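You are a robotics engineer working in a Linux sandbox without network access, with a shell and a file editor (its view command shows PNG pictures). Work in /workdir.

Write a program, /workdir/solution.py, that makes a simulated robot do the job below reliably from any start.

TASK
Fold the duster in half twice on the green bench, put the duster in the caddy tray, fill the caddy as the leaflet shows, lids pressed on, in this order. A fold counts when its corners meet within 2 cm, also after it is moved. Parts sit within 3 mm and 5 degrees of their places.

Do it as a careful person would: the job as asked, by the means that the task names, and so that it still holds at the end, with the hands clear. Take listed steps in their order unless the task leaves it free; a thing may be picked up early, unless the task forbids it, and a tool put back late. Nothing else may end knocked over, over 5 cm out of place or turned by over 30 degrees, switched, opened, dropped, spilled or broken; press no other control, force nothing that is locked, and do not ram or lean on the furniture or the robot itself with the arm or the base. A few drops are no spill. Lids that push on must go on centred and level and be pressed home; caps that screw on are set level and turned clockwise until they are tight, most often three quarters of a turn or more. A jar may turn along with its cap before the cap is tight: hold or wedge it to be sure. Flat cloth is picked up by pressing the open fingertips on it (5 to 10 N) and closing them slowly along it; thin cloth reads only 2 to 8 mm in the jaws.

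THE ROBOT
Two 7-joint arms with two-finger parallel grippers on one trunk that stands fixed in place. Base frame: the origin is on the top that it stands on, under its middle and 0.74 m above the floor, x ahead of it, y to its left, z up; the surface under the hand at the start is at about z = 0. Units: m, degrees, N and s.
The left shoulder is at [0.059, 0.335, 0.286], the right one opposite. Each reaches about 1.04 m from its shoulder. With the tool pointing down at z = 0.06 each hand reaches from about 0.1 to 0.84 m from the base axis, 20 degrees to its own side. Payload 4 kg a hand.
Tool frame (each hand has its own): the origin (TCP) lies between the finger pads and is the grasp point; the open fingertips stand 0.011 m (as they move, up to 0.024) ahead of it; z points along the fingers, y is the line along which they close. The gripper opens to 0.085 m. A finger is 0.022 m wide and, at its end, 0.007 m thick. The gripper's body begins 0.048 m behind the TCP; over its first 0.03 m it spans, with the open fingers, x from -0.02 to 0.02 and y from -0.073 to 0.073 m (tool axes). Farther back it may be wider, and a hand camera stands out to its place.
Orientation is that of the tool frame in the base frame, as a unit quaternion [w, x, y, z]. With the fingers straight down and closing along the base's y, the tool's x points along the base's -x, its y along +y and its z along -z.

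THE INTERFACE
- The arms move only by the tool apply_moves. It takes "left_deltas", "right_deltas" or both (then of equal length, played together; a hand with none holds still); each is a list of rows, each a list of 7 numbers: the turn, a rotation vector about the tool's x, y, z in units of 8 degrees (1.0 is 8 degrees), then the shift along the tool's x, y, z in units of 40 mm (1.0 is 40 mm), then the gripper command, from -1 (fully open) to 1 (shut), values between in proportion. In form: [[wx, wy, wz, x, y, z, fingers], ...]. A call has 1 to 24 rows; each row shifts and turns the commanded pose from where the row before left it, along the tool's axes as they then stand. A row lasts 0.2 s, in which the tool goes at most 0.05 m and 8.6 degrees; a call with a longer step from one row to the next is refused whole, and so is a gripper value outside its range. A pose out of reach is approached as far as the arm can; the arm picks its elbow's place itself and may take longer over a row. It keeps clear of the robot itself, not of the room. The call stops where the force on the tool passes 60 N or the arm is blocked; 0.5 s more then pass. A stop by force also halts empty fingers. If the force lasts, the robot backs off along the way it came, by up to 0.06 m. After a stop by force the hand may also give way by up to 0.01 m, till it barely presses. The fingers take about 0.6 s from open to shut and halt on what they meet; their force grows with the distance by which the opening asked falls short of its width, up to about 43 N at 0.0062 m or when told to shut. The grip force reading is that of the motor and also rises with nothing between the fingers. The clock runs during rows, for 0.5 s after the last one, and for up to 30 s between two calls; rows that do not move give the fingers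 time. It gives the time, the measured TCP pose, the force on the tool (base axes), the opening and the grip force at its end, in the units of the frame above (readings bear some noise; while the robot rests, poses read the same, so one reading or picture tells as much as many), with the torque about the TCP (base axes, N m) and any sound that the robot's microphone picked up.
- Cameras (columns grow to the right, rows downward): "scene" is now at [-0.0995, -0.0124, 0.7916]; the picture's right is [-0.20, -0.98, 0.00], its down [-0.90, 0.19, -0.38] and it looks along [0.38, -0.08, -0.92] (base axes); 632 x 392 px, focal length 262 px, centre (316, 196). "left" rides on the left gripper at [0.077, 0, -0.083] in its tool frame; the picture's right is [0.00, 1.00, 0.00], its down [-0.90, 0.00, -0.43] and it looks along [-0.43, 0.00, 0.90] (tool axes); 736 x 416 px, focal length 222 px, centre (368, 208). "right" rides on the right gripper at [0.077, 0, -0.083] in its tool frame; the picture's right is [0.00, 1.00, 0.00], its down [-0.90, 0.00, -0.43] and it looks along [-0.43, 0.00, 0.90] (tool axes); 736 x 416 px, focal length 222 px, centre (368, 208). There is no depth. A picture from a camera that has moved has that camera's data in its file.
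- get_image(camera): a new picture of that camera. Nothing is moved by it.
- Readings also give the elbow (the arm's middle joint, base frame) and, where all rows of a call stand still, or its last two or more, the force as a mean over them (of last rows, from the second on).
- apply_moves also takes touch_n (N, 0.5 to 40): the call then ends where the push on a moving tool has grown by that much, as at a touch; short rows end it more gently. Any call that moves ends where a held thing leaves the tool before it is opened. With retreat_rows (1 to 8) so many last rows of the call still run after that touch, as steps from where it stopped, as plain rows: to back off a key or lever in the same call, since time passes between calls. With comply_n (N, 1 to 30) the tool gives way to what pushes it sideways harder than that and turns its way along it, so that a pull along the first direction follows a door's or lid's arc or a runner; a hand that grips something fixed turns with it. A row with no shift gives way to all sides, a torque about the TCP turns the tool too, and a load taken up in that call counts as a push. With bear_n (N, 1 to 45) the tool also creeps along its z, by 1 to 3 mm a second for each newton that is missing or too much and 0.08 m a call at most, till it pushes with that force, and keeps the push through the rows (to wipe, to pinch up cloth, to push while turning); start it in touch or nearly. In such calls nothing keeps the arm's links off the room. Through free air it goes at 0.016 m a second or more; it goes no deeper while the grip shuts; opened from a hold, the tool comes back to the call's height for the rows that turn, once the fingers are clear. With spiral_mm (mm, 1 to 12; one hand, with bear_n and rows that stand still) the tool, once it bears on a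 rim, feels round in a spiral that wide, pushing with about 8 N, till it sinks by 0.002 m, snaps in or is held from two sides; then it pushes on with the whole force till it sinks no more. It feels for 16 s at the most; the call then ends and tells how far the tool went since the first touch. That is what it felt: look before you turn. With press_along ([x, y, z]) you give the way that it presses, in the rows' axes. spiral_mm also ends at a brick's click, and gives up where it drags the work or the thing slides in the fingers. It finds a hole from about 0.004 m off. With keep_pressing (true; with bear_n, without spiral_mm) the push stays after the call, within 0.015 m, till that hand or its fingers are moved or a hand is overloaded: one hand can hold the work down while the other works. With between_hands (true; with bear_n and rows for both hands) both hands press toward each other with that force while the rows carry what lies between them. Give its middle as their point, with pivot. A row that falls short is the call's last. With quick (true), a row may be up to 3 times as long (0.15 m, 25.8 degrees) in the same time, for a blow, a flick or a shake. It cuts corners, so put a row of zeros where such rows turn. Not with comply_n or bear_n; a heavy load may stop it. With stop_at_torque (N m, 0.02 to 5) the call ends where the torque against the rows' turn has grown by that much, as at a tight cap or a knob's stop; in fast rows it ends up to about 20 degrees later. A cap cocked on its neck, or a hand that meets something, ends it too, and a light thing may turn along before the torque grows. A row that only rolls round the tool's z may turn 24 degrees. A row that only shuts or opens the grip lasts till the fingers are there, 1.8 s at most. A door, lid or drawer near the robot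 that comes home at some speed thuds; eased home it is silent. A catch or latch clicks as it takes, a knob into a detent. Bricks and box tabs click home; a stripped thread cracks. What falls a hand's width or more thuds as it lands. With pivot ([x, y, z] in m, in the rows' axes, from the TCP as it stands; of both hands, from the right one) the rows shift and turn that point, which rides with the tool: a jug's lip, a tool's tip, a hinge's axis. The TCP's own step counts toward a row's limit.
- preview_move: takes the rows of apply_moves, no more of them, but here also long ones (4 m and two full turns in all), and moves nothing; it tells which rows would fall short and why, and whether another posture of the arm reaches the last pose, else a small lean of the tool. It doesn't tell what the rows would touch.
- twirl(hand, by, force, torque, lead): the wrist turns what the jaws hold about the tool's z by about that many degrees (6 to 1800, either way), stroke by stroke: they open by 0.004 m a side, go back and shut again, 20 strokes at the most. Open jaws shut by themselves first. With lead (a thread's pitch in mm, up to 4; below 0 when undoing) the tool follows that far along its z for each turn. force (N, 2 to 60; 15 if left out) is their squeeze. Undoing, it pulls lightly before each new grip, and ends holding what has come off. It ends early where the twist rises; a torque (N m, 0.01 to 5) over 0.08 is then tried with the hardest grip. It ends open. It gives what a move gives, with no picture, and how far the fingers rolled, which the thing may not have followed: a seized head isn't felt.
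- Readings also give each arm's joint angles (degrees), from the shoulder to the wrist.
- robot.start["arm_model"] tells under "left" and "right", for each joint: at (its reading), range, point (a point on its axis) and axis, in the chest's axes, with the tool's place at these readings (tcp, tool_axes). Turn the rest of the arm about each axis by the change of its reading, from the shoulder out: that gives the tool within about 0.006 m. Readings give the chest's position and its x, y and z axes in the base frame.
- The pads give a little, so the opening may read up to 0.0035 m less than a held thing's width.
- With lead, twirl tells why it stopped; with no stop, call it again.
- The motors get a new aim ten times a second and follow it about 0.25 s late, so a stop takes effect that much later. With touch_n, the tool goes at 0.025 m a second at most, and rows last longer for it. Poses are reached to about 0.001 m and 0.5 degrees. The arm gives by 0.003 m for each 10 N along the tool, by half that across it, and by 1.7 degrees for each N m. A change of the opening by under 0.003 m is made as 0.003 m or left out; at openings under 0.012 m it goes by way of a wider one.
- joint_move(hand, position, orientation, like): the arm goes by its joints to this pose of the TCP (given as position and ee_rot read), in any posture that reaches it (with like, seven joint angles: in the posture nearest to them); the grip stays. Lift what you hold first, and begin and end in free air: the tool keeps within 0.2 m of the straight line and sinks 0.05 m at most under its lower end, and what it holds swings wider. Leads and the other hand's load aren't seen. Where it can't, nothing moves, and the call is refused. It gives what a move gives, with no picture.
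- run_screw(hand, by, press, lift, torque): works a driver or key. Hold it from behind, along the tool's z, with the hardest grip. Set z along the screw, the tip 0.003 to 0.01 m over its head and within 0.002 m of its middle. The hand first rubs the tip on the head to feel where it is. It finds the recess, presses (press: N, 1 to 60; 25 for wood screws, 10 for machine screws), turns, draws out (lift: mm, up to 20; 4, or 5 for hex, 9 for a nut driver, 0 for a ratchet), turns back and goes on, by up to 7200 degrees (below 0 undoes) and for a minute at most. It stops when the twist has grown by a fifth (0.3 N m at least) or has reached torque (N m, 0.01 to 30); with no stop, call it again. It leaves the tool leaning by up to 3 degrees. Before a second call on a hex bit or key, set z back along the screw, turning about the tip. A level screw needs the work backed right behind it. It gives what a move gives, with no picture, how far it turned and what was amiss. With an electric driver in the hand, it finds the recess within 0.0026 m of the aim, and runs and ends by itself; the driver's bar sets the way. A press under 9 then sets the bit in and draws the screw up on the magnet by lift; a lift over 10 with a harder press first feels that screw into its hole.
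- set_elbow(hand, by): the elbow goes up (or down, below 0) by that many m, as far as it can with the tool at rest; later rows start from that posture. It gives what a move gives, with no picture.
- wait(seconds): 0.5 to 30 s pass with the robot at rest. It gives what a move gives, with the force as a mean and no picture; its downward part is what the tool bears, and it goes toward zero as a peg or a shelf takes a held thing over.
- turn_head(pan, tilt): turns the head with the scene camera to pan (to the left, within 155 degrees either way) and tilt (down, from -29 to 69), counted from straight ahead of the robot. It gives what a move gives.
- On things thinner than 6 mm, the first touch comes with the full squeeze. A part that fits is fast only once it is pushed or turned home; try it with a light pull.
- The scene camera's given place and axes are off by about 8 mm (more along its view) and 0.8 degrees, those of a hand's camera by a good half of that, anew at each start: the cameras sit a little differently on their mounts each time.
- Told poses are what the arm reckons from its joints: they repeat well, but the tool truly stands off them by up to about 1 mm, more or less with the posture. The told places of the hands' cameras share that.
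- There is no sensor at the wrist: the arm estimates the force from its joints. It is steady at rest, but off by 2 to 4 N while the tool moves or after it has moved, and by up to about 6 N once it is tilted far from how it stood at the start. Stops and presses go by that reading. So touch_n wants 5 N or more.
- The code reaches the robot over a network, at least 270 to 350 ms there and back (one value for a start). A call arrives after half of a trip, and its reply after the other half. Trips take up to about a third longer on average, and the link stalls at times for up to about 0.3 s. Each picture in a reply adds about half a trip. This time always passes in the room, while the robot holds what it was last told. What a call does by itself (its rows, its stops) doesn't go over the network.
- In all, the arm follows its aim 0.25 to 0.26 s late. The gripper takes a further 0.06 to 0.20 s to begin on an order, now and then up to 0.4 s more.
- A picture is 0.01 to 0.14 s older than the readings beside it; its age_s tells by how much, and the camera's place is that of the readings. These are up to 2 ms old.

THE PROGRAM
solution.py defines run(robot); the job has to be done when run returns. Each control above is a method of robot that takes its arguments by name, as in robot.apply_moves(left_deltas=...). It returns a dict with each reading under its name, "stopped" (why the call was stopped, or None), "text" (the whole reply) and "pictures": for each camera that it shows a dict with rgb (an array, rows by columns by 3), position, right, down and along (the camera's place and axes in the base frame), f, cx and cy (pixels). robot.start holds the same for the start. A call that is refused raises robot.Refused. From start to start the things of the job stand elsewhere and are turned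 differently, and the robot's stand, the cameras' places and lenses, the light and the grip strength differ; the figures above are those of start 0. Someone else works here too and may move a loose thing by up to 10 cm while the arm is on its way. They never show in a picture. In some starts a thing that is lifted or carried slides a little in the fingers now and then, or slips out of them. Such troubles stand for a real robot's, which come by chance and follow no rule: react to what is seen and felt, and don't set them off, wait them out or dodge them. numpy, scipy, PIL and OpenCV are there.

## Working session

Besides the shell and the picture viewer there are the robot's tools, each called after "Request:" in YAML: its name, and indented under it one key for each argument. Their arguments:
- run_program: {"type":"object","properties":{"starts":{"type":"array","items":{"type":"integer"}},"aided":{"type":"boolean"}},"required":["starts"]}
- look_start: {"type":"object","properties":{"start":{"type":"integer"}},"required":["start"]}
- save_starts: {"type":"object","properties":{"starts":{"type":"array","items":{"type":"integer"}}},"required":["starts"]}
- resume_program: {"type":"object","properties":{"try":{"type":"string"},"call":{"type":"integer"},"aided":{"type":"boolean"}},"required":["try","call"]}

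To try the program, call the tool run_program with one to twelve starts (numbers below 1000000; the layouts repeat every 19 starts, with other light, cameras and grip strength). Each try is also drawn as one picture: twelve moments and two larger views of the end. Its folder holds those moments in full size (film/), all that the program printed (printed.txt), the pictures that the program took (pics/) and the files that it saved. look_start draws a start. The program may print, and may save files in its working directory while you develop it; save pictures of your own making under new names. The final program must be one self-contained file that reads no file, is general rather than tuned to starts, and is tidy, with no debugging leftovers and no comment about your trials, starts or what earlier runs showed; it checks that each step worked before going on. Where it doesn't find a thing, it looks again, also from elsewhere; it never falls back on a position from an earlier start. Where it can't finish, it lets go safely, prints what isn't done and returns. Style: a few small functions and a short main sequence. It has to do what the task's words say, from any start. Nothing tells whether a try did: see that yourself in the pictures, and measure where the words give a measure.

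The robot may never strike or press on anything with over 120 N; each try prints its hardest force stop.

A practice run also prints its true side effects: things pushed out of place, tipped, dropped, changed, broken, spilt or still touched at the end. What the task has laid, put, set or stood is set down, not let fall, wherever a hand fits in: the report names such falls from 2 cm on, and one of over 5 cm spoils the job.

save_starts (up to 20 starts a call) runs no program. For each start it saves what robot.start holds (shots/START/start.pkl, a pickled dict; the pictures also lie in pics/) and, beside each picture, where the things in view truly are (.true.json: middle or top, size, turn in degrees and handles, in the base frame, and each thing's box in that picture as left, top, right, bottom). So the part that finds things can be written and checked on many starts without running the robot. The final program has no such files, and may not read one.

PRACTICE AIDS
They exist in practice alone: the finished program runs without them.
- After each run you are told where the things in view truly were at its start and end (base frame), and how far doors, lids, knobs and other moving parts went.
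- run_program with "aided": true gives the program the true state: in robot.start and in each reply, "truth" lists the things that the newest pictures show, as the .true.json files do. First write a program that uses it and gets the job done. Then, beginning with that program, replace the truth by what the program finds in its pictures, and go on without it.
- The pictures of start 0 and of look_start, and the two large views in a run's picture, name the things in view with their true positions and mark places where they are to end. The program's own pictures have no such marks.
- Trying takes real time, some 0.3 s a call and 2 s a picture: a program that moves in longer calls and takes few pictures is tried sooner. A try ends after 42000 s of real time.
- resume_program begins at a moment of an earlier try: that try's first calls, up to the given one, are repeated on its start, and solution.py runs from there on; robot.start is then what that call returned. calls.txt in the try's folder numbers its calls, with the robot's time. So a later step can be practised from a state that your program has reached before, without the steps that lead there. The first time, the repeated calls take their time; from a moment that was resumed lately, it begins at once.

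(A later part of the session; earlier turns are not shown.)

```bash
cd /workdir && P=runs/128_start531/pics; python3 dev/mont.py v/m531.png 2 1 0 $P/195_left.png $P/220_left.png $P/222_left.png $P/244_left.png $P/246_left.png $P/254_left.png; python3 - <<'E'
import glob,re,numpy as np,collections
H=collections.defaultdict(list)
for f in sorted(glob.glob('/workdir/runs/*/log.txt')):
    r=f.split('/')[-2]
    if int(r[:3])<79: continue
    prev=None; n=0
    for l in open(f):
        m=re.search(r'VIEW \d+ t \d+ L (\w+) \[(-?\d+),(-?\d+)\]',l)
        if not m: continue
        if prev=='2' and m[1]!='2' and 'GAP' in l and int(m[3])>130 and '[[' in l and (hem:=re.search(r'hem (\d+)',l)):
            n+=1; g=int(re.search(r'GAP ([0-9]+)',l)[1]); H[int(hem[1])].append(g)
            if n>1 or g>18: print(r,'fold no',n,'layout',int(r[9:])%19,'|',pl[pl.index('] [',20)+2:].strip().replace('open ',''),'|',l[l.index('] [',20)+2:].strip().replace('open ',''))
        prev=m[1]; pl=l
for h in sorted(H): print('hem',h,sorted(H[h]))
E
sed -n 1,25p dev/t_jut.py; grep -n "def unfold" -A11 src/85_cloth.py
```

```text
094_start190 fold no 1 layout 0 | [148,298,147,293] bl [2,3,6,3] w 2 hem 9 0.52 GAP [8,5] z[3,3,1,1] | [152,158,147,152] bl [8,13,2,4] w 1 hem 13 0.27 GAP 20 [[8,11,1],[16,3,1],[0,0,1],[-3,-1,5]]
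094_start211 fold no 1 layout 2 | [149,296,148,293] bl [1,2,4,3] w 1 hem 8 0.51 GAP [6,8] z[3,3,1,1] | [152,162,146,150] bl [6,15,4,2] w 2 hem 15 0.28 GAP 27 [[13,14,1],[23,4,1],[0,0,1],[-3,-4,2]]
094_start220 fold no 1 layout 11 | [296,149,294,148] bl [2,5,3,1] w 1 hem 6 0.51 GAP [4,4] z[3,3,1,1] | [147,154,146,151] bl [3,3,2,2] w 4 hem 7 0.26 GAP 110 [[2,6,4],[105,-23,1],[0,0,1],[-3,-1,3]]
097_start229 fold no 1 layout 1 | [148,300,148,293] bl [2,3,3,3] w 2 hem 8 0.51 GAP [8,5] z[7,6,1,4] | [148,152,148,153] bl [5,2,3,3] w 1 hem 6 0.27 GAP 22 [[5,8,9],[21,5,1],[0,0,4],[1,3,9]]
097_start231 fold no 1 layout 3 | [147,304,149,292] bl [1,3,7,3] w 1 hem 10 0.52 GAP [10,9] z[3,3,1,1] | [155,156,150,152] bl [2,12,1,5] w 1 hem 10 0.27 GAP 32 [[2,5,5],[26,10,1],[0,0,1],[-2,-6,3]]
097_start234 fold no 1 layout 6 | [149,301,149,290] bl [1,4,7,3] w 1 hem 9 0.52 GAP [9,7] z[3,2,1,1] | [159,151,145,152] bl [3,11,1,3] w 1 hem 11 0.27 GAP 28 [[0,2,5],[24,9,1],[0,0,1],[-1,-3,2]]
097_start246 fold no 1 layout 18 | [147,294,149,295] bl [1,2,3,2] w 1 hem 6 0.52 GAP [7,6] z[1,5,1,1] | [149,155,145,151] bl [6,7,3,3] w 1 hem 9 0.26 GAP 19 [[8,8,5],[17,2,1],[0,0,2],[-1,-2,3]]
101_start248 fold no 1 layout 1 | [147,295,149,296] w 1 hem 6 0.51 GAP [31,10] z[1,1,1,9] | [149,154,147,150] w 2 hem 7 0.26 GAP 22 [[-19,3,7],[-13,-8,1],[0,0,1],[-14,-2,18]]
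101_start251 fold no 1 layout 4 | [147,298,148,294] w 2 hem 5 0.51 GAP [11,4] z[3,11,1,1] | [150,152,144,150] w 2 hem 6 0.26 GAP 24 [[-1,1,8],[19,4,1],[0,0,6],[-3,-2,7]]
101_start255 fold no 1 layout 8 | [147,293,150,296] w 1 hem 4 0.51 GAP [2,2] z[3,3,1,1] | [153,166,149,150] w 2 hem 15 0.27 GAP 36 [[-4,-3,1],[12,-3,1],[0,0,1],[-20,-20,1]]
101_start259 fold no 1 layout 12 | [145,295,148,294] w 1 hem 8 0.51 GAP [5,10] z[2,1,1,3] | [158,152,142,150] w 1 hem 16 0.26 GAP 19 [[17,9,1],[7,3,2],[0,0,3],[8,-3,6]]
101_start260 fold no 1 layout 13 | [149,296,149,295] w 1 hem 6 0.51 GAP [4,3] z[3,3,1,1] | [159,162,144,150] w 1 hem 17 0.28 GAP 26 [[20,17,1],[15,3,1],[0,0,1],[0,3,2]]
102_start209 fold no 1 layout 0 | [147,295,149,293] w 1 hem 6 0.52 GAP [5,4] z[3,3,1,1] | [147,157,147,150] w 3 hem 9 0.27 GAP 24 [[11,12,4],[22,9,1],[0,0,1],[7,7,3]]
102_start217 fold no 1 layout 8 | [149,293,148,294] w 1 hem 5 0.51 GAP [2,3] z[3,3,1,1] | [153,160,146,146] w 2 hem 12 0.27 GAP 21 [[13,14,3],[20,5,1],[0,0,1],[14,12,1]]
102_start234 fold no 1 layout 6 | [148,294,149,293] w 1 hem 4 0.51 GAP [3,5] z[3,2,1,1] | [165,161,147,152] w 1 hem 22 0.29 GAP 34 [[23,17,1],[7,-1,1],[0,0,2],[-4,-3,3]]
102_start236 fold no 1 layout 8 | [149,292,148,295] w 1 hem 5 0.51 GAP [3,3] z[3,3,2,1] | [148,163,148,150] w 1 hem 16 0.27 GAP 24 [[-4,-2,3],[3,-6,1],[0,0,2],[-20,-13,3]]
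102_start253 fold no 1 layout 6 | [295,149,295,148] w 1 hem 4 0.52 GAP [3,3] z[2,2,1,1] | [154,166,147,148] w 2 hem 14 0.27 GAP 31 [[-8,-5,4],[3,-2,1],[0,0,3],[-23,-18,1]]
102_start260 fold no 1 layout 13 | [294,149,295,149] w 1 hem 4 0.51 GAP [3,5] z[3,3,1,1] | [150,164,148,152] w 2 hem 16 0.28 GAP 29 [[14,15,1],[24,10,1],[0,0,1],[-4,2,3]]
105_start228 fold no 1 layout 0 | [293,149,295,147] w 1 hem 5 0.51 GAP [2,4] z[3,3,1,1] | [174,176,143,131] w 23 hem 27 0.28 GAP 49 [[41,27,1],[23,6,1],[0,0,1],[33,18,4]]
105_start241 fold no 1 layout 13 | [146,294,148,296] w 1 hem 4 0.53 GAP [3,2] z[2,3,1,1] | [167,164,143,151] w 17 hem 23 0.29 GAP 35 [[26,18,1],[10,-1,1],[0,0,2],[-4,1,4]]
106_start494 fold no 1 layout 0 | [147,293,149,295] w 1 hem 4 0.52 GAP [2,3] z[3,2,1,1] | [150,167,147,150] w 1 hem 16 0.27 GAP 29 [[14,15,2],[25,9,1],[0,0,1],[-3,2,7]]
106_start495 fold no 1 layout 1 | [149,292,149,295] w 1 hem 4 0.52 GAP [4,3] z[3,5,1,1] | [150,167,145,150] w 2 hem 18 0.27 GAP 33 [[15,16,3],[27,11,1],[0,0,4],[-4,2,7]]
106_start501 fold no 1 layout 7 | [150,293,149,295] w 1 hem 4 0.52 GAP [3,5] z[3,3,1,1] | [149,164,147,150] w 1 hem 15 0.27 GAP 27 [[12,11,3],[23,6,1],[0,0,1],[-3,0,3]]
106_start510 fold no 1 layout 16 | [147,299,150,295] w 1 hem 6 0.52 GAP [6,6] z[1,1,3,3] | [149,164,146,151] w 2 hem 16 0.27 GAP 26 [[-25,-5,2],[-17,-10,1],[0,0,1],[-6,-3,7]]
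106_start512 fold no 1 layout 18 | [299,149,293,150] w 1 hem 6 0.52 GAP [6,6] z[3,4,1,1] | [146,167,149,151] w 2 hem 16 0.27 GAP 34 [[18,11,6],[31,10,1],[0,0,5],[0,-2,6]]
107_start236 fold no 1 layout 8 | [145,300,145,295] w 2 hem 9 0.52 GAP [9,7] z[3,3,1,1] | [150,155,145,149] w 2 hem 8 0.26 GAP 20 [[3,1,4],[20,0,1],[0,0,1],[0,-2,3]]
108_start260 fold no 1 layout 13 | [296,147,294,149] w 1 hem 4 0.52 GAP [3,3] z[2,3,1,1] | [154,169,144,149] w 1 hem 17 0.28 GAP 26 [[15,11,2],[22,3,1],[0,0,1],[-2,-6,2]]
108_start261 fold no 1 layout 14 | [149,291,149,297] w 1 hem 4 0.52 GAP [3,3] z[3,2,1,1] | [156,161,143,151] w 2 hem 17 0.28 GAP 26 [[15,10,1],[14,-3,1],[0,0,1],[-3,-9,3]]
109_start261 fold no 1 layout 14 | [292,145,288,144] w 5 hem 7 0.51 GAP [5,2] z[2,3,1,1] | [148,157,148,150] w 1 hem 10 0.27 GAP 21 [[7,5,5],[20,3,1],[0,0,1],[0,-2,3]]
121_start514 fold no 1 layout 1 | [144,294,147,290] w 2 hem 6 0.51 GAP [4,5] z[1,4,4,5] | [152,157,141,149] w 1 hem 10 0.26 GAP 25 [[-2,-2,3],[-9,-4,7],[0,0,7],[14,3,1]]
128_start531 fold no 1 layout 18 | [148,294,144,296] w 2 hem 8 0.51 GAP [3,7] z[3,1,1,4] | [149,159,146,149] w 1 hem 13 0.26 GAP 26 [[26,0,2],[3,-6,1],[0,0,3],[11,0,7]]
hem 4 [11, 11, 12, 12, 12, 13, 14, 16]
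hem 5 [7, 11, 12, 12, 12, 13, 14, 14, 14]
hem 6 [12, 12, 13, 13, 14, 14, 14, 14, 14, 14, 14, 15, 15, 15, 15, 15, 16, 17, 18, 18, 22, 24]
hem 7 [11, 12, 13, 13, 13, 13, 14, 14, 14, 14, 14, 15, 15, 15, 16, 16, 17, 18, 18, 18, 22, 110]
hem 8 [13, 15, 16, 18, 20]
hem 9 [14, 15, 15, 16, 17, 17, 19, 24]
hem 10 [15, 15, 21, 25, 32]
hem 11 [28]
hem 12 [21]
hem 13 [20, 26]
hem 14 [31]
hem 15 [27, 27, 36]
hem 16 [19, 24, 26, 29, 29, 34]
hem 17 [26, 26, 26]
hem 18 [33]
hem 22 [34]
hem 23 [35]
hem 27 [49]
from useq import *
T=[]
for run in sys.argv[1:]:
    R=Run(run)
    for n,V,P in overviews(R):
        if V.area<.62 and V.stacked and not V.layers:
            im=top(V,P,.17,250); cv2.putText(im,f'{run[-3:]}:{n} {V.hem_depth*1000:.0f}',(2,12),0,.42,(255,255,255),1)
            for p,o in V.jutting_edges()[:1]:
                px=lambda q:tuple(np.int32((.17-(q-V.middle))[1::-1]/.34*250).tolist()); a=np.cross(Z,o)*.0225
                for s in (a,-a): cv2.line(im,px(p+s-.009*o),px(p+s+.013*o),(255,0,0),1)
            T.append(im)
T+=[T[0]*0]*(-len(T)%6); cv2.imwrite('/workdir/v/a.png',np.vstack([np.hstack(T[i:i+6]) for i in range(0,len(T),6)]))
260:def unfold(rig, view):
261-    """Undo a poor fold: lift the duster by the very edge of the layer that juts out most, with the fingers leaning on that edge."""
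262-    for spot, outward in view.jutting_edges()[::10]:
263-        with suppress(NoRoom):
264-            yaw = facing(np.cross(Z, outward))
265-            holds = [{"left": (level(spot + 0.001 * outward, z), yaw, 6 * heading(yaw) @ outward, 0)} for z in (0.04, 0.15)]
266-            above = holding(rig, holds, square=True)[0]["left"]
267-            if ground(rig, spot[None])[0] == 0 and above[:3, 2] @ outward > 0:
268-                return hang(rig, above, 0.045)
269-    raise NoRoom("no edge of the duster is within reach")
270-
271-
```

View /workdir/v/m531.png

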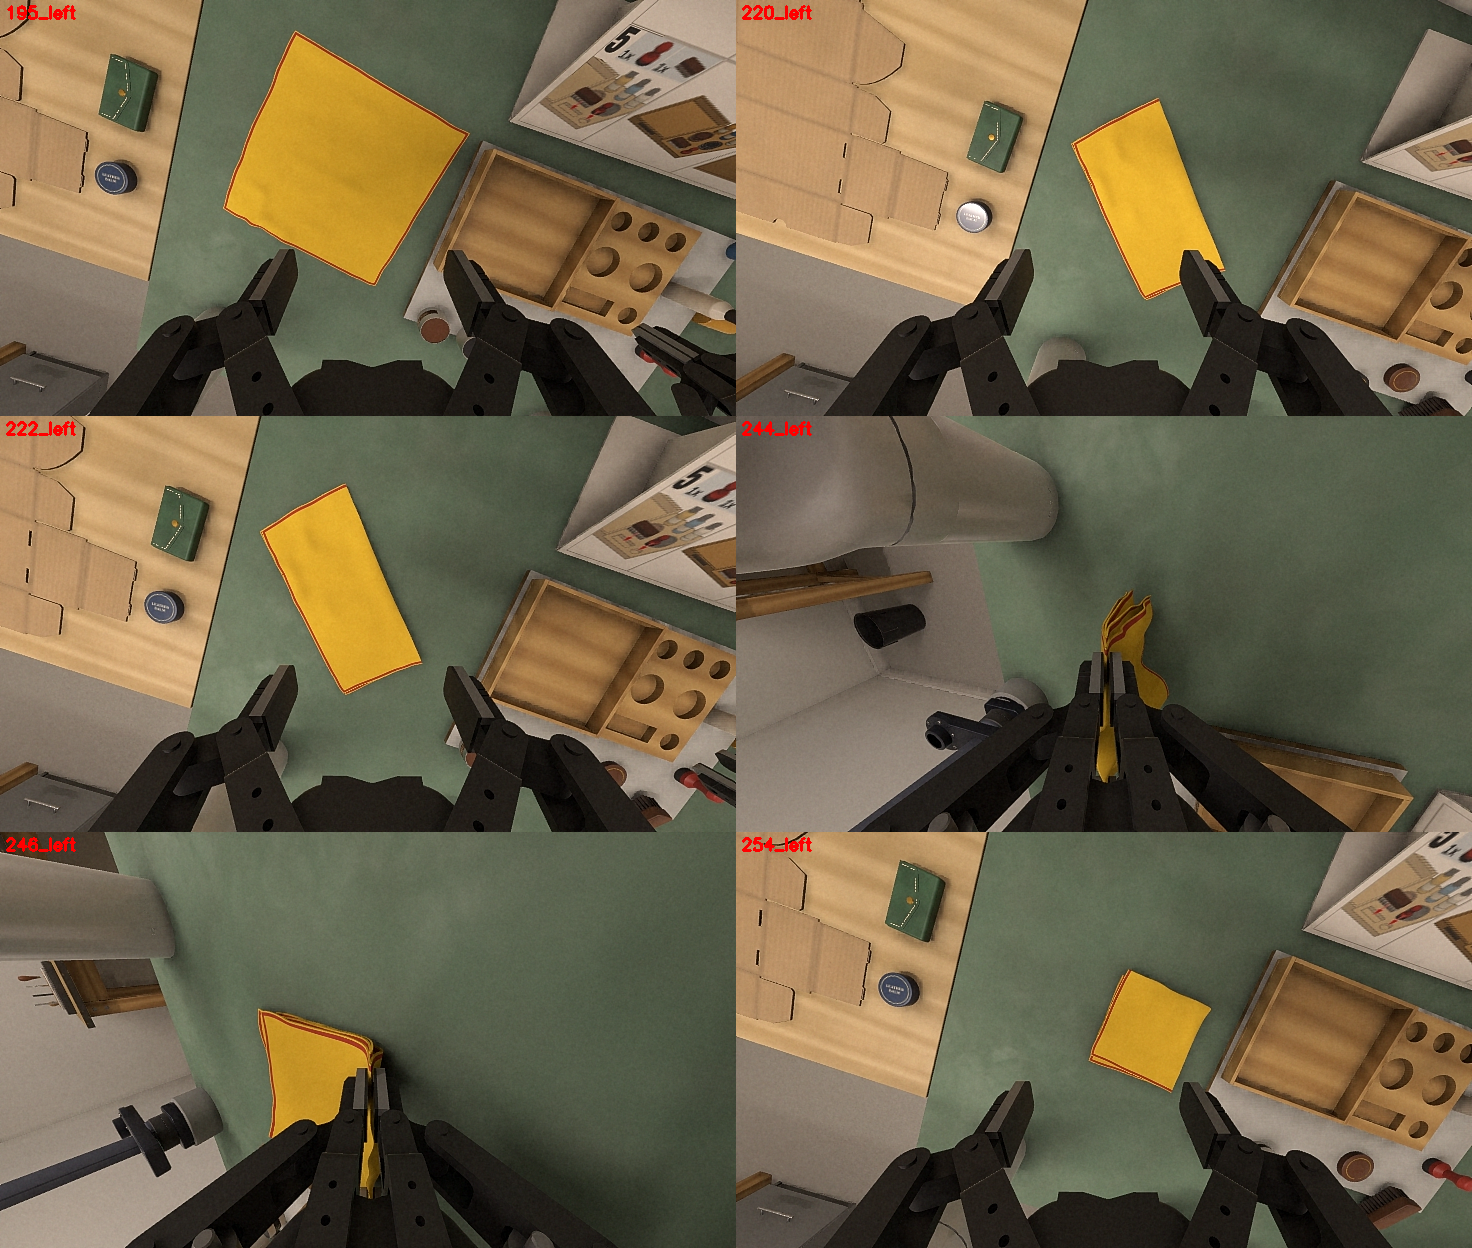

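```bash
cd /workdir && cp dev/src_122/*.py src/ && sed -n 54,114p src/80_cloth_see.py; cat dev/useq.py | head -40; cat > dev/t_tr2.py <<'E'
from useq import *
T=[]
for run in sys.argv[1:]:
    R=Run(run)
    for n,V,P in list(overviews(R))[-2:]:
        im=top(V,P,.12,360); px=np.int32((.12-(V.outline-V.middle))[:,1::-1]/.24*360).clip(0,359); im[px[:,1],px[:,0]]=(255,0,0)
        cv2.putText(im,f'{run[-3:]}:{n} hem {V.hem_depth*1000:.0f} {np.round(V.size*1000)}',(2,12),0,.42,(255,255,255),1); T.append(im)
T+=[T[0]*0]*(-len(T)%4); cv2.imwrite('/workdir/v/a.png',np.vstack([np.hstack(T[i:i+4]) for i in range(0,len(T),4)]))
E
cd dev && timeout 120 python3 t_tr2.py 128_start528 128_start531 128_start236 128_start535; ls ../runs/128_start528/pics | grep png | tail -2; cd ..; python3 dev/mont.py v/b.png 2 1 0 $(ls runs/128_start528/pics/*.png | tail -2)
```

```text
class TopView:
    """The duster seen from straight above. What is not at the given height shifts between pictures and drops out."""

    def __init__(self, pictures, middle, reach=0.3, height=0.002, within=lambda points: True):
        steps = np.arange(-reach, reach, CELL)
        self.origin = level(middle, height) - [reach, reach, 0]
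        grid = level(middle, height) + np.stack(np.meshgrid(steps, steps, [0], indexing="ij"), -1)[:, :, 0]
        pixels = [p.project(grid) for p in pictures]
        seen = np.array([grown(p.free, -2)[p.cells(px)] for p, px in zip(pictures, pixels)])
        rgb = np.array([sample(cv2.GaussianBlur(p.rgb, (0, 0), 0.5), px) for p, px in zip(pictures, pixels)])
        warmth = np.where(seen, (np.maximum(rgb[..., 0], 1.22 * rgb[..., 1]) + 0.04) / (rgb[..., 2] + 0.04), 9).min(axis=0)
        beside = ndimage.minimum_filter(cv2.blur(warmth, (5, 5)), 13)
        warm = (warmth > np.minimum(1.15 + 0.72 * beside, 2.45)) & grown(grown(warmth > 2.45, -2), 7) & seen.any(axis=0)
        found = blobs(grown(grown(warm & within(grid), -1), 1), 600)
        if not found:
            raise Trouble("the duster is not in view")
        self.mask = ndimage.binary_fill_holes(grown(grown(found[0], 4), -4))
        self.whole = np.pad(seen.any(axis=0)[3:-3, 3:-3], 3)[grown(self.mask, 3)].all()
        self.seen = seen.any(axis=0)
        self.flat_hem = np.where(seen, redness(rgb), 1).min(axis=0)
        self.any_hem = np.where(seen, redness(rgb), 0).max(axis=0)
        self.light = np.where(seen, rgb[..., 1] / np.median(rgb[:, self.mask, 1], axis=1)[:, None, None], 9).min(axis=0)
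        self.middle = self.points(np.argwhere(self.mask)).mean(axis=0)
        self.area = self.mask.sum() * (CELL / SIDE) ** 2    # as a share of the flat duster's
        self.heaped, self.open = self.area < 0.35, self.area > 0.6
        ring = max(cv2.findContours(self.mask.astype(np.uint8), cv2.RETR_EXTERNAL, cv2.CHAIN_APPROX_NONE)[0], key=len)
        ring = ndimage.gaussian_filter1d(self.points(ring[:, 0, ::-1]), 1.5, axis=0, mode="wrap")
        run = np.r_[0, np.cumsum(norm(np.diff(ring, axis=0)))]
        self.outline = np.transpose([np.interp(np.arange(0, run[-1], CELL), run, column) for column in ring.T])

    def points(self, cells):
        return self.origin + np.c_[cells * CELL, np.zeros(len(cells))]

    def at(self, image, points):
        return sample(image, (points - self.origin)[..., 1::-1] / CELL)

    def corner(self, i, near, far):
        """Where the outline's stretches from near to far cells before and after its point i meet."""
        ends = self.outline[(i + np.array([[near, far], [-near, -far]])) % len(self.outline)]
        sides = unit(ends[:, 1] - ends[:, 0])
        return Corner(meeting(ends[:, 0], sides)[0], sides)

    def corner_towards(self, direction):
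        return self.corner(np.argmax(self.outline @ direction), 14, 45)

    @cached_property
    def corners(self):
        """The outline's right-angled corners. A hemmed one is a true corner of the cloth that lies flat on the bench."""
        steps = unit(self.outline - np.roll(self.outline, 12, axis=0))
        bend = np.cross(steps, np.roll(steps, -12, axis=0))[:, 2]
        corners = []
        for i in np.flatnonzero((bend > 0.75) & (bend == ndimage.maximum_filter1d(bend, 25, mode="wrap"))):
            corner = self.corner(i, 5, 19)
            along, depth = np.meshgrid(np.arange(0.005, 0.02, 0.002), np.arange(0.001, 0.006, 0.001))
            hem = [self.at(self.flat_hem, corner.point + along[..., None] * a + depth[..., None] * b).max(axis=0).mean()
                   for a, b in (corner.sides, corner.sides[::-1])]
            hemmed = self.hemmed_at(corner.point) if self.open else min(hem) > max(0.22, 0.65 * max(hem))
            if abs(angle_between(*corner.sides) - 95) < 18 and norm(corner.point - self.outline[i]) < 0.006:
                corners.append(replace(corner, hemmed=hemmed))
        return corners

# useq.py RUN_startS cols : top views of all overviews of an unaided run
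from unrun import *
ns['log']=lambda *a:0
def overviews(R):
    F=R.files['left'][2:]; M=[json.load(open(f[:-3]+'json')) for f in F]; k=0
    while k<len(F)-1:
        if min(M[k]['position'][2],M[k+1]['position'][2])>.33 and R.num(F[k+1])-R.num(F[k])<5:
            P=[R.pic(F[k]),R.pic(F[k+1])]; mid=level((R.T['left'][:3,3]))*[1,0,0]+[.025,0,0]+Y*((P[0].camera@inv(CAM))[1,3]+(P[1].camera@inv(CAM))[1,3])/2
            try:
                V=TopView(P,mid); V=TopView(P,V.middle)
                if in_tray(R.rig,V.middle): V=TopView(P,V.middle,height=.022,within=lambda p:in_tray(R.rig,p))
                yield R.num(F[k]),V,P
            except Trouble: pass
            k+=2
        else: k+=1
def top(V,P,r=.2,n=200):
    st=np.linspace(r,-r,n); g=V.middle+np.stack(np.meshgrid(st,st,[0],indexing='ij'),-1)[:,:,0]
    ims=[sample(p.rgb,p.project(g)) for p in P]; fr=P[0].free[P[0].cells(P[0].project(g))]>0
    return np.ascontiguousarray((np.where(fr[...,None],ims[0],ims[1])*190).clip(0,255).astype(np.uint8)[...,::-1])
if __name__=='__main__':
    T=[]; cols=int(sys.argv[1]); only=os.environ.get('ONLY')
    for run in sys.argv[2:]:
        R=Run(run)
        for n,V,P in overviews(R):
            try: L=V.layers
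            except Exception: L='x'
            if only and not L: continue
            im=top(V,P,.17 if only else .2,1500//cols); cv2.putText(im,f'{run[-3:]}:{n} {V.area:.2f} L{L or ""}',(2,12),0,.42,(255,255,255),1); T.append(im)
            if L: print(run,n,L,mm(V.size),'wav',mm([V.waviness,V.hem_depth]))
    T+=[T[0]*0]*(-len(T)%cols); cv2.imwrite('/workdir/v/a.png',np.vstack([np.hstack(T[i:i+cols]) for i in range(0,len(T),cols)]))
209_left.png
211_left.png
```

View /workdir/v/a.png

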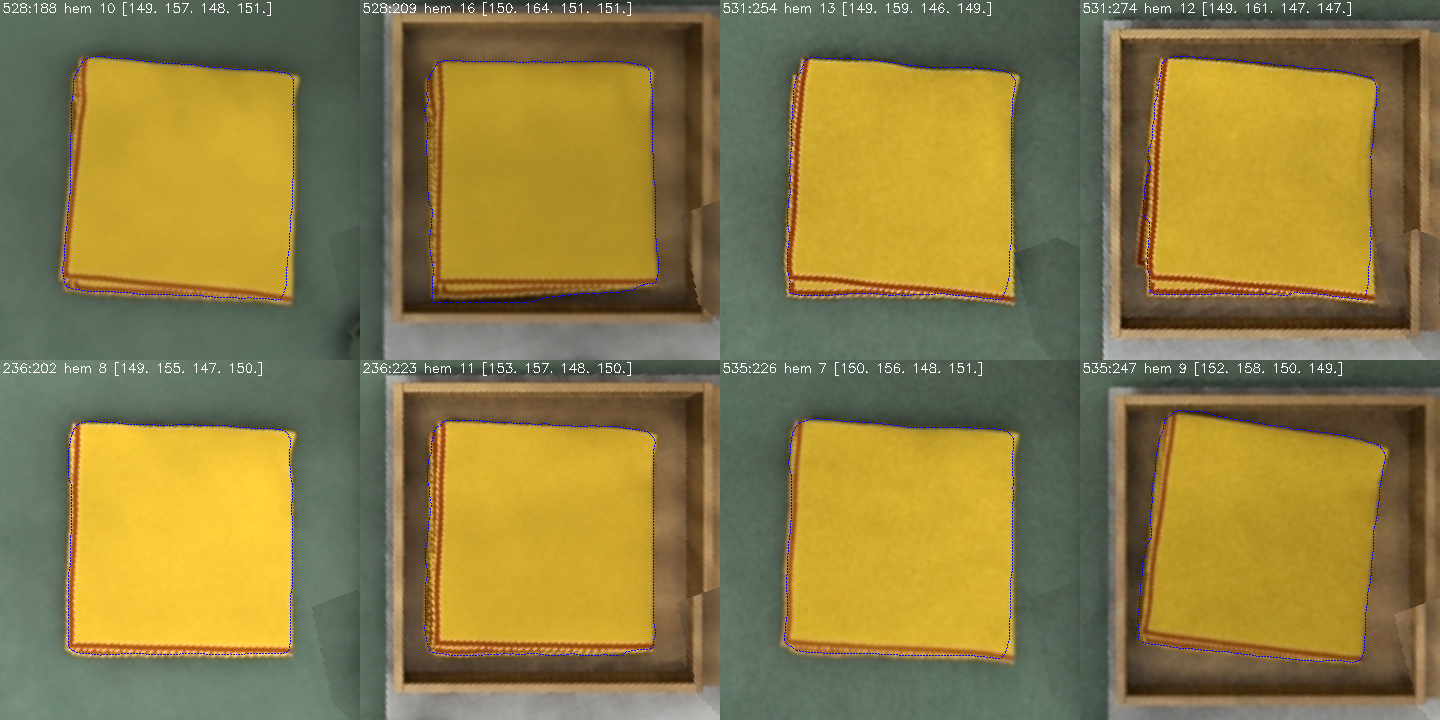

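```bash
cd /workdir && python3 - <<'E'
import glob,re,collections
H=collections.defaultdict(list)
for f in sorted(glob.glob('/workdir/runs/*/log.txt')):
    r=f.split('/')[-2]
    if int(r[:3])<60: continue
    bench=None
    for l in open(f):
        m=re.search(r'VIEW \d+ t \d+ L (\w+) \[(-?\d+),(-?\d+)\]',l); h=re.search(r'hem (\d+)',l); g=re.search(r'GAP ([0-9]+)',l)
        if not(m and h and g): continue
        if int(m[3])>130: bench=int(h[1])
        elif bench is not None and bench<11: H[int(h[1])].append((int(g[1]),max(eval(re.search(r'\] (\[\d+,\d+,\d+,\d+\])',l)[1]))))
for h in sorted(H): print('tray hem',h,sorted(H[h]) if h>11 else sorted(g for g,_ in H[h]))
E
sed -n 176,226p src/80_cloth_see.py; sed -n 469,516p src/85_cloth.py; cat > dev/t_tr3.py <<'E'
from useq import *
for run in sys.argv[1:]:
    R=Run(run); print(run,[(V.layers,mm(V.hem_depth),mm(V.size.max()),len(V.jutting_edges())) for n,V,P in list(overviews(R))[-3:]],flush=True)
E
sed -i 's/^def overviews(R):/def overviews(R,last=0):/; s/F=R.files\[.left.\]\[2:\];/F=R.files["left"][2:][-last:];/' dev/useq.py; sed -i 's/overviews(R))/overviews(R,9))/' dev/t_tr3.py; cd dev; timeout 150 python3 t_tr3.py 128_start531 $(cd ../runs; ls -d 122_*)
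```

```text
tray hem 7 [9, 12, 12, 12]
tray hem 8 [7, 7, 8, 8, 8, 12]
tray hem 9 [8, 9, 10, 10, 10, 10, 11, 11, 12, 12, 14, 15, 17]
tray hem 10 [9, 9, 11, 11, 11, 11, 12, 12, 12, 12, 13, 13, 13, 14, 14, 14, 17, 19, 20]
tray hem 11 [12, 20]
tray hem 12 [(16, 158), (17, 157), (22, 162), (23, 158)]
tray hem 13 [(11, 159), (14, 162), (21, 162), (24, 161)]
tray hem 16 [(22, 162)]
tray hem 17 [(13, 165), (35, 160)]
tray hem 19 [(26, 168)]
tray hem 21 [(10, 168), (32, 165)]
tray hem 24 [(58, 167)]
tray hem 41 [(79, 193)]
    @property
    def tucked_under(self):
        """Whether the duster lies open, with folds in its outline but no flap on top."""
        return bool(self.open and self.hem_depth < 0.02 and len(self.folds()) > 25)

    def tucks(self):
        """For each corner that lies under the open duster: the nearest point of its fold, the way out, and the fold's length."""
        seen = np.array([c.point for c in self.corners if c.hemmed])
        if not self.open or self.hem_depth > 0.02 or len(seen) < 2:
            return
        quarters = np.round([(bearing(p - self.middle) - bearing(seen[0] - self.middle)) / 90 for p in seen]).astype(int) % 4
        square = np.array([heading(90 * k) for k in range(4)]) * SIDE / np.sqrt(2)
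        model, found = square[quarters] - square[quarters].mean(axis=0), seen - seen.mean(axis=0)
        square = square @ turn(Z, bearing((np.sum(model * found), np.cross(model, found)[:, 2].sum()))).T
        places = square + (seen - square[quarters]).mean(axis=0)
        if norm(places[quarters] - seen).max() < 0.02:
            for k in set(range(4)) - set(quarters):
                fold = self.outline[np.argmin(norm(self.outline - places[k]))]
                if 0.005 < norm(places[k] - fold) < 0.045:
                    yield fold, unit(places[k] - fold + 0.05 * square[k]), CELL * np.sum(norm(self.outline[~self.rim[1]] - fold) < 0.03)

    def hem_ends(self):
        """Where straight stretches of hem begin along the outline, as if the cloth had corners there."""
        normals, hemmed = self.rim
        for sign in (1, -1):
            ahead = (np.arange(len(hemmed))[:, None] + sign * np.arange(40)) % len(hemmed)
            outward = unit(normals[ahead].sum(axis=1))
            straight = (hemmed[ahead] & (angle_between(normals[ahead], outward[:, None]) < 35)).mean(axis=1) > 0.85
            for i in np.flatnonzero(straight & ~np.roll(straight, sign)):
                for j in ahead[i, [16, 36]]:
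                    yield Corner(self.outline[j], np.array([sign * np.cross(Z, outward[j]), -outward[j]]))

    def jutting_edges(self):
        """The middles and outward normals of straight stretches of hem, first those that jut out most from the other layers."""
        normals, hemmed = self.rim
        around = (np.arange(len(hemmed))[:, None] + np.arange(-28, 29)) % len(hemmed)
        outward, depths = unit(normals[around].sum(axis=1)), np.arange(0, 0.03, 0.001)[:, None]
        straight = np.flatnonzero((hemmed[around] & (angle_between(normals[around], outward[:, None]) < 20)).mean(axis=1) > 0.95)
        jut = (depths * (self.at(self.any_hem, self.outline - depths[..., None] * outward) > 0.25)).max(axis=0)
        merit = np.median(jut[around], axis=1) + 0.3 * norm(self.outline - self.middle)
        return [(self.outline[i], outward[i]) for i in straight[np.argsort(-merit[straight])]]

    def misfit(self, layers):
        """By how much the sides differ at most from those of a duster folded into so many layers."""
        return np.abs(np.sort(self.size) - np.multiply(FOLDED[layers], SIDE / 2) - 0.005).max()

    @property
    def stacked(self):
        """Whether the duster lies folded once or twice, however poorly."""
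        return min(map(self.misfit, FOLDED)) < 0.03 and self.waviness < 0.03 and len(self.jutting_edges()) > 70



def lift_open(rig, view, afresh=False):
    """Open the duster by lifting it: by one edge if there is one to be had, and else, to start afresh, by any spot."""
    if on_bench(rig, view) and not afresh:
        for pair in edge_pairs(view, fussy=True) + edge_pairs(view, fussy=False):
            with suppress(NoRoom):
                return spread(rig, view, *pair)
    with suppress(NoRoom):
        return hang(rig, over_free_spot(rig, view), 0.035)
    return draw_out(rig, view)


def flatten_and_fold(rig, view, attempt):
    """Drag the duster about and turn out its corners for as long as that helps, and fold it once it lies flat. Else lift it."""
    widest, idle, turns = view.area, 0, 0
    while on_bench(rig, view):
        if view.middle_line is not None and view.flaws <= (idle > 2) * (1 + (attempt > 14)):
            with suppress(NoRoom):
                return fold_once(rig, view)
        if idle > (2 if view.open and view.hem_depth < 0.02 else 0):
            break
        for tuck in view.tucks() if idle and turns < 3 else ():
            with suppress(NoRoom):
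                view = overview(rig, turn_out(rig, view, *tuck))
                vnote(rig, view)
                widest, idle, turns = 0, 0, turns + 1
                break
        with suppress(NoRoom):
            view = overview(rig, draw_out(rig, view))
            vnote(rig, view)
            if view.layers:
                return view.middle
        widest, idle = max(widest, view.area), 0 if view.area > widest + 0.03 else idle + 1
    return lift_open(rig, view, afresh=attempt % 4 == 3 and not view.open)


def advance(rig, view, attempt):
    """Take the next step with the duster, going by how it lies. Gives where it should be afterwards."""
    if view.layers and on_bench(rig, view):
        with suppress(NoRoom):
            return stow(rig, view) if view.layers == 4 else fold_again(rig, view)
    if view.stacked and on_bench(rig, view):
        with suppress(NoRoom):
            return unfold(rig, view)
    return flatten_and_fold(rig, view, attempt)


128_start531 [(2, '8', '296', 404), (4, '13', '159', 177), (4, '12', '161', 305)]
122_start525 [(2, '4', '299', 413), (4, '8', '157', 173), (4, '9', '158', 337)]
122_start526 [(2, '4', '295', 410), (4, '5', '152', 177), (4, '12', '159', 328)]
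122_start527 [(2, '4', '296', 412), (4, '7', '154', 174), (4, '11', '159', 341)]
122_start528 [(2, '4', '295', 415), (4, '7', '155', 176), (4, '9', '158', 355)]
122_start529 [(2, '4', '296', 413), (4, '7', '155', 178), (4, '11', '159', 337)]
122_start530 [(2, '4', '296', 414), (4, '6', '152', 177), (4, '9', '155', 343)]
122_start531 [(2, '7', '299', 408), (4, '10', '157', 160), (4, '12', '159', 318)]
122_start532 [(2, '3', '294', 411), (4, '4', '152', 180), (4, '9', '157', 302)]
122_start533 [(2, '13', '294', 392), (4, '9', '157', 177), (4, '14', '161', 333)]
122_start534 [(2, '5', '295', 407), (4, '4', '151', 181), (4, '10', '157', 346)]
122_start535 [(2, '4', '294', 412), (4, '7', '155', 176), (4, '11', '161', 347)]
122_start536 [(2, '5', '297', 408), (4, '5', '153', 176), (4, '9', '158', 310)]
```

```bash
cd /workdir && python3 - <<'E'
def edit(p,a,b):
    s=open(p).read(); assert s.count(a)==1,a; open(p,'w').write(s.replace(a,b))
edit('/workdir/src/80_cloth_see.py','''        return next((layers for layers in FOLDED if neat and self.misfit(layers) < 0.012), None)
''','''        return next((layers for layers in FOLDED if neat and self.misfit(layers) < 0.012), None)

    @property
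    def flush(self):
        """Whether a fresh fold is even. Where the top layer falls short, the hidden bottom one falls shorter still."""
        return self.hem_depth < {2: 0.0078, 4: 0.0098}.get(self.layers, 0)
''')
edit('/workdir/src/85_cloth.py','''    if view.layers and on_bench(rig, view):
''','''    if (view.flush if attempt < 12 else view.layers) and on_bench(rig, view):
''')
E
cat > dev/exp45.py <<'E'
EX={'forced':False}
def fill_caddy(rig): raise SystemExit
_overview=overview
def overview(rig,middle):
    view=_overview(rig,middle)
    if rig.robot.t>1000: vnote(rig,view); raise SystemExit
    return view
_advance=advance
def advance(rig,view,attempt):
    at=None if which(rig)==18 else 4 if which(rig) in (10,2,13,6,15) else 2
    if view.layers and view.layers==at and not EX['forced']:
        EX['forced']=True; log('ACT FORCED',at); return unfold(rig,view)
    if view.layers and not view.flush: log('ACT REJECT')
    if view.layers==4 and view.flush: raise SystemExit
    return _advance(rig,view,attempt)
_run=run
def run(robot):
    with suppress(SystemExit): _run(robot)
E
bash dev/build.sh dev/notes.py dev/exp45.py
```

```text
DUPLICATES ['overview', 'advance', 'fill_caddy', 'run']
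```

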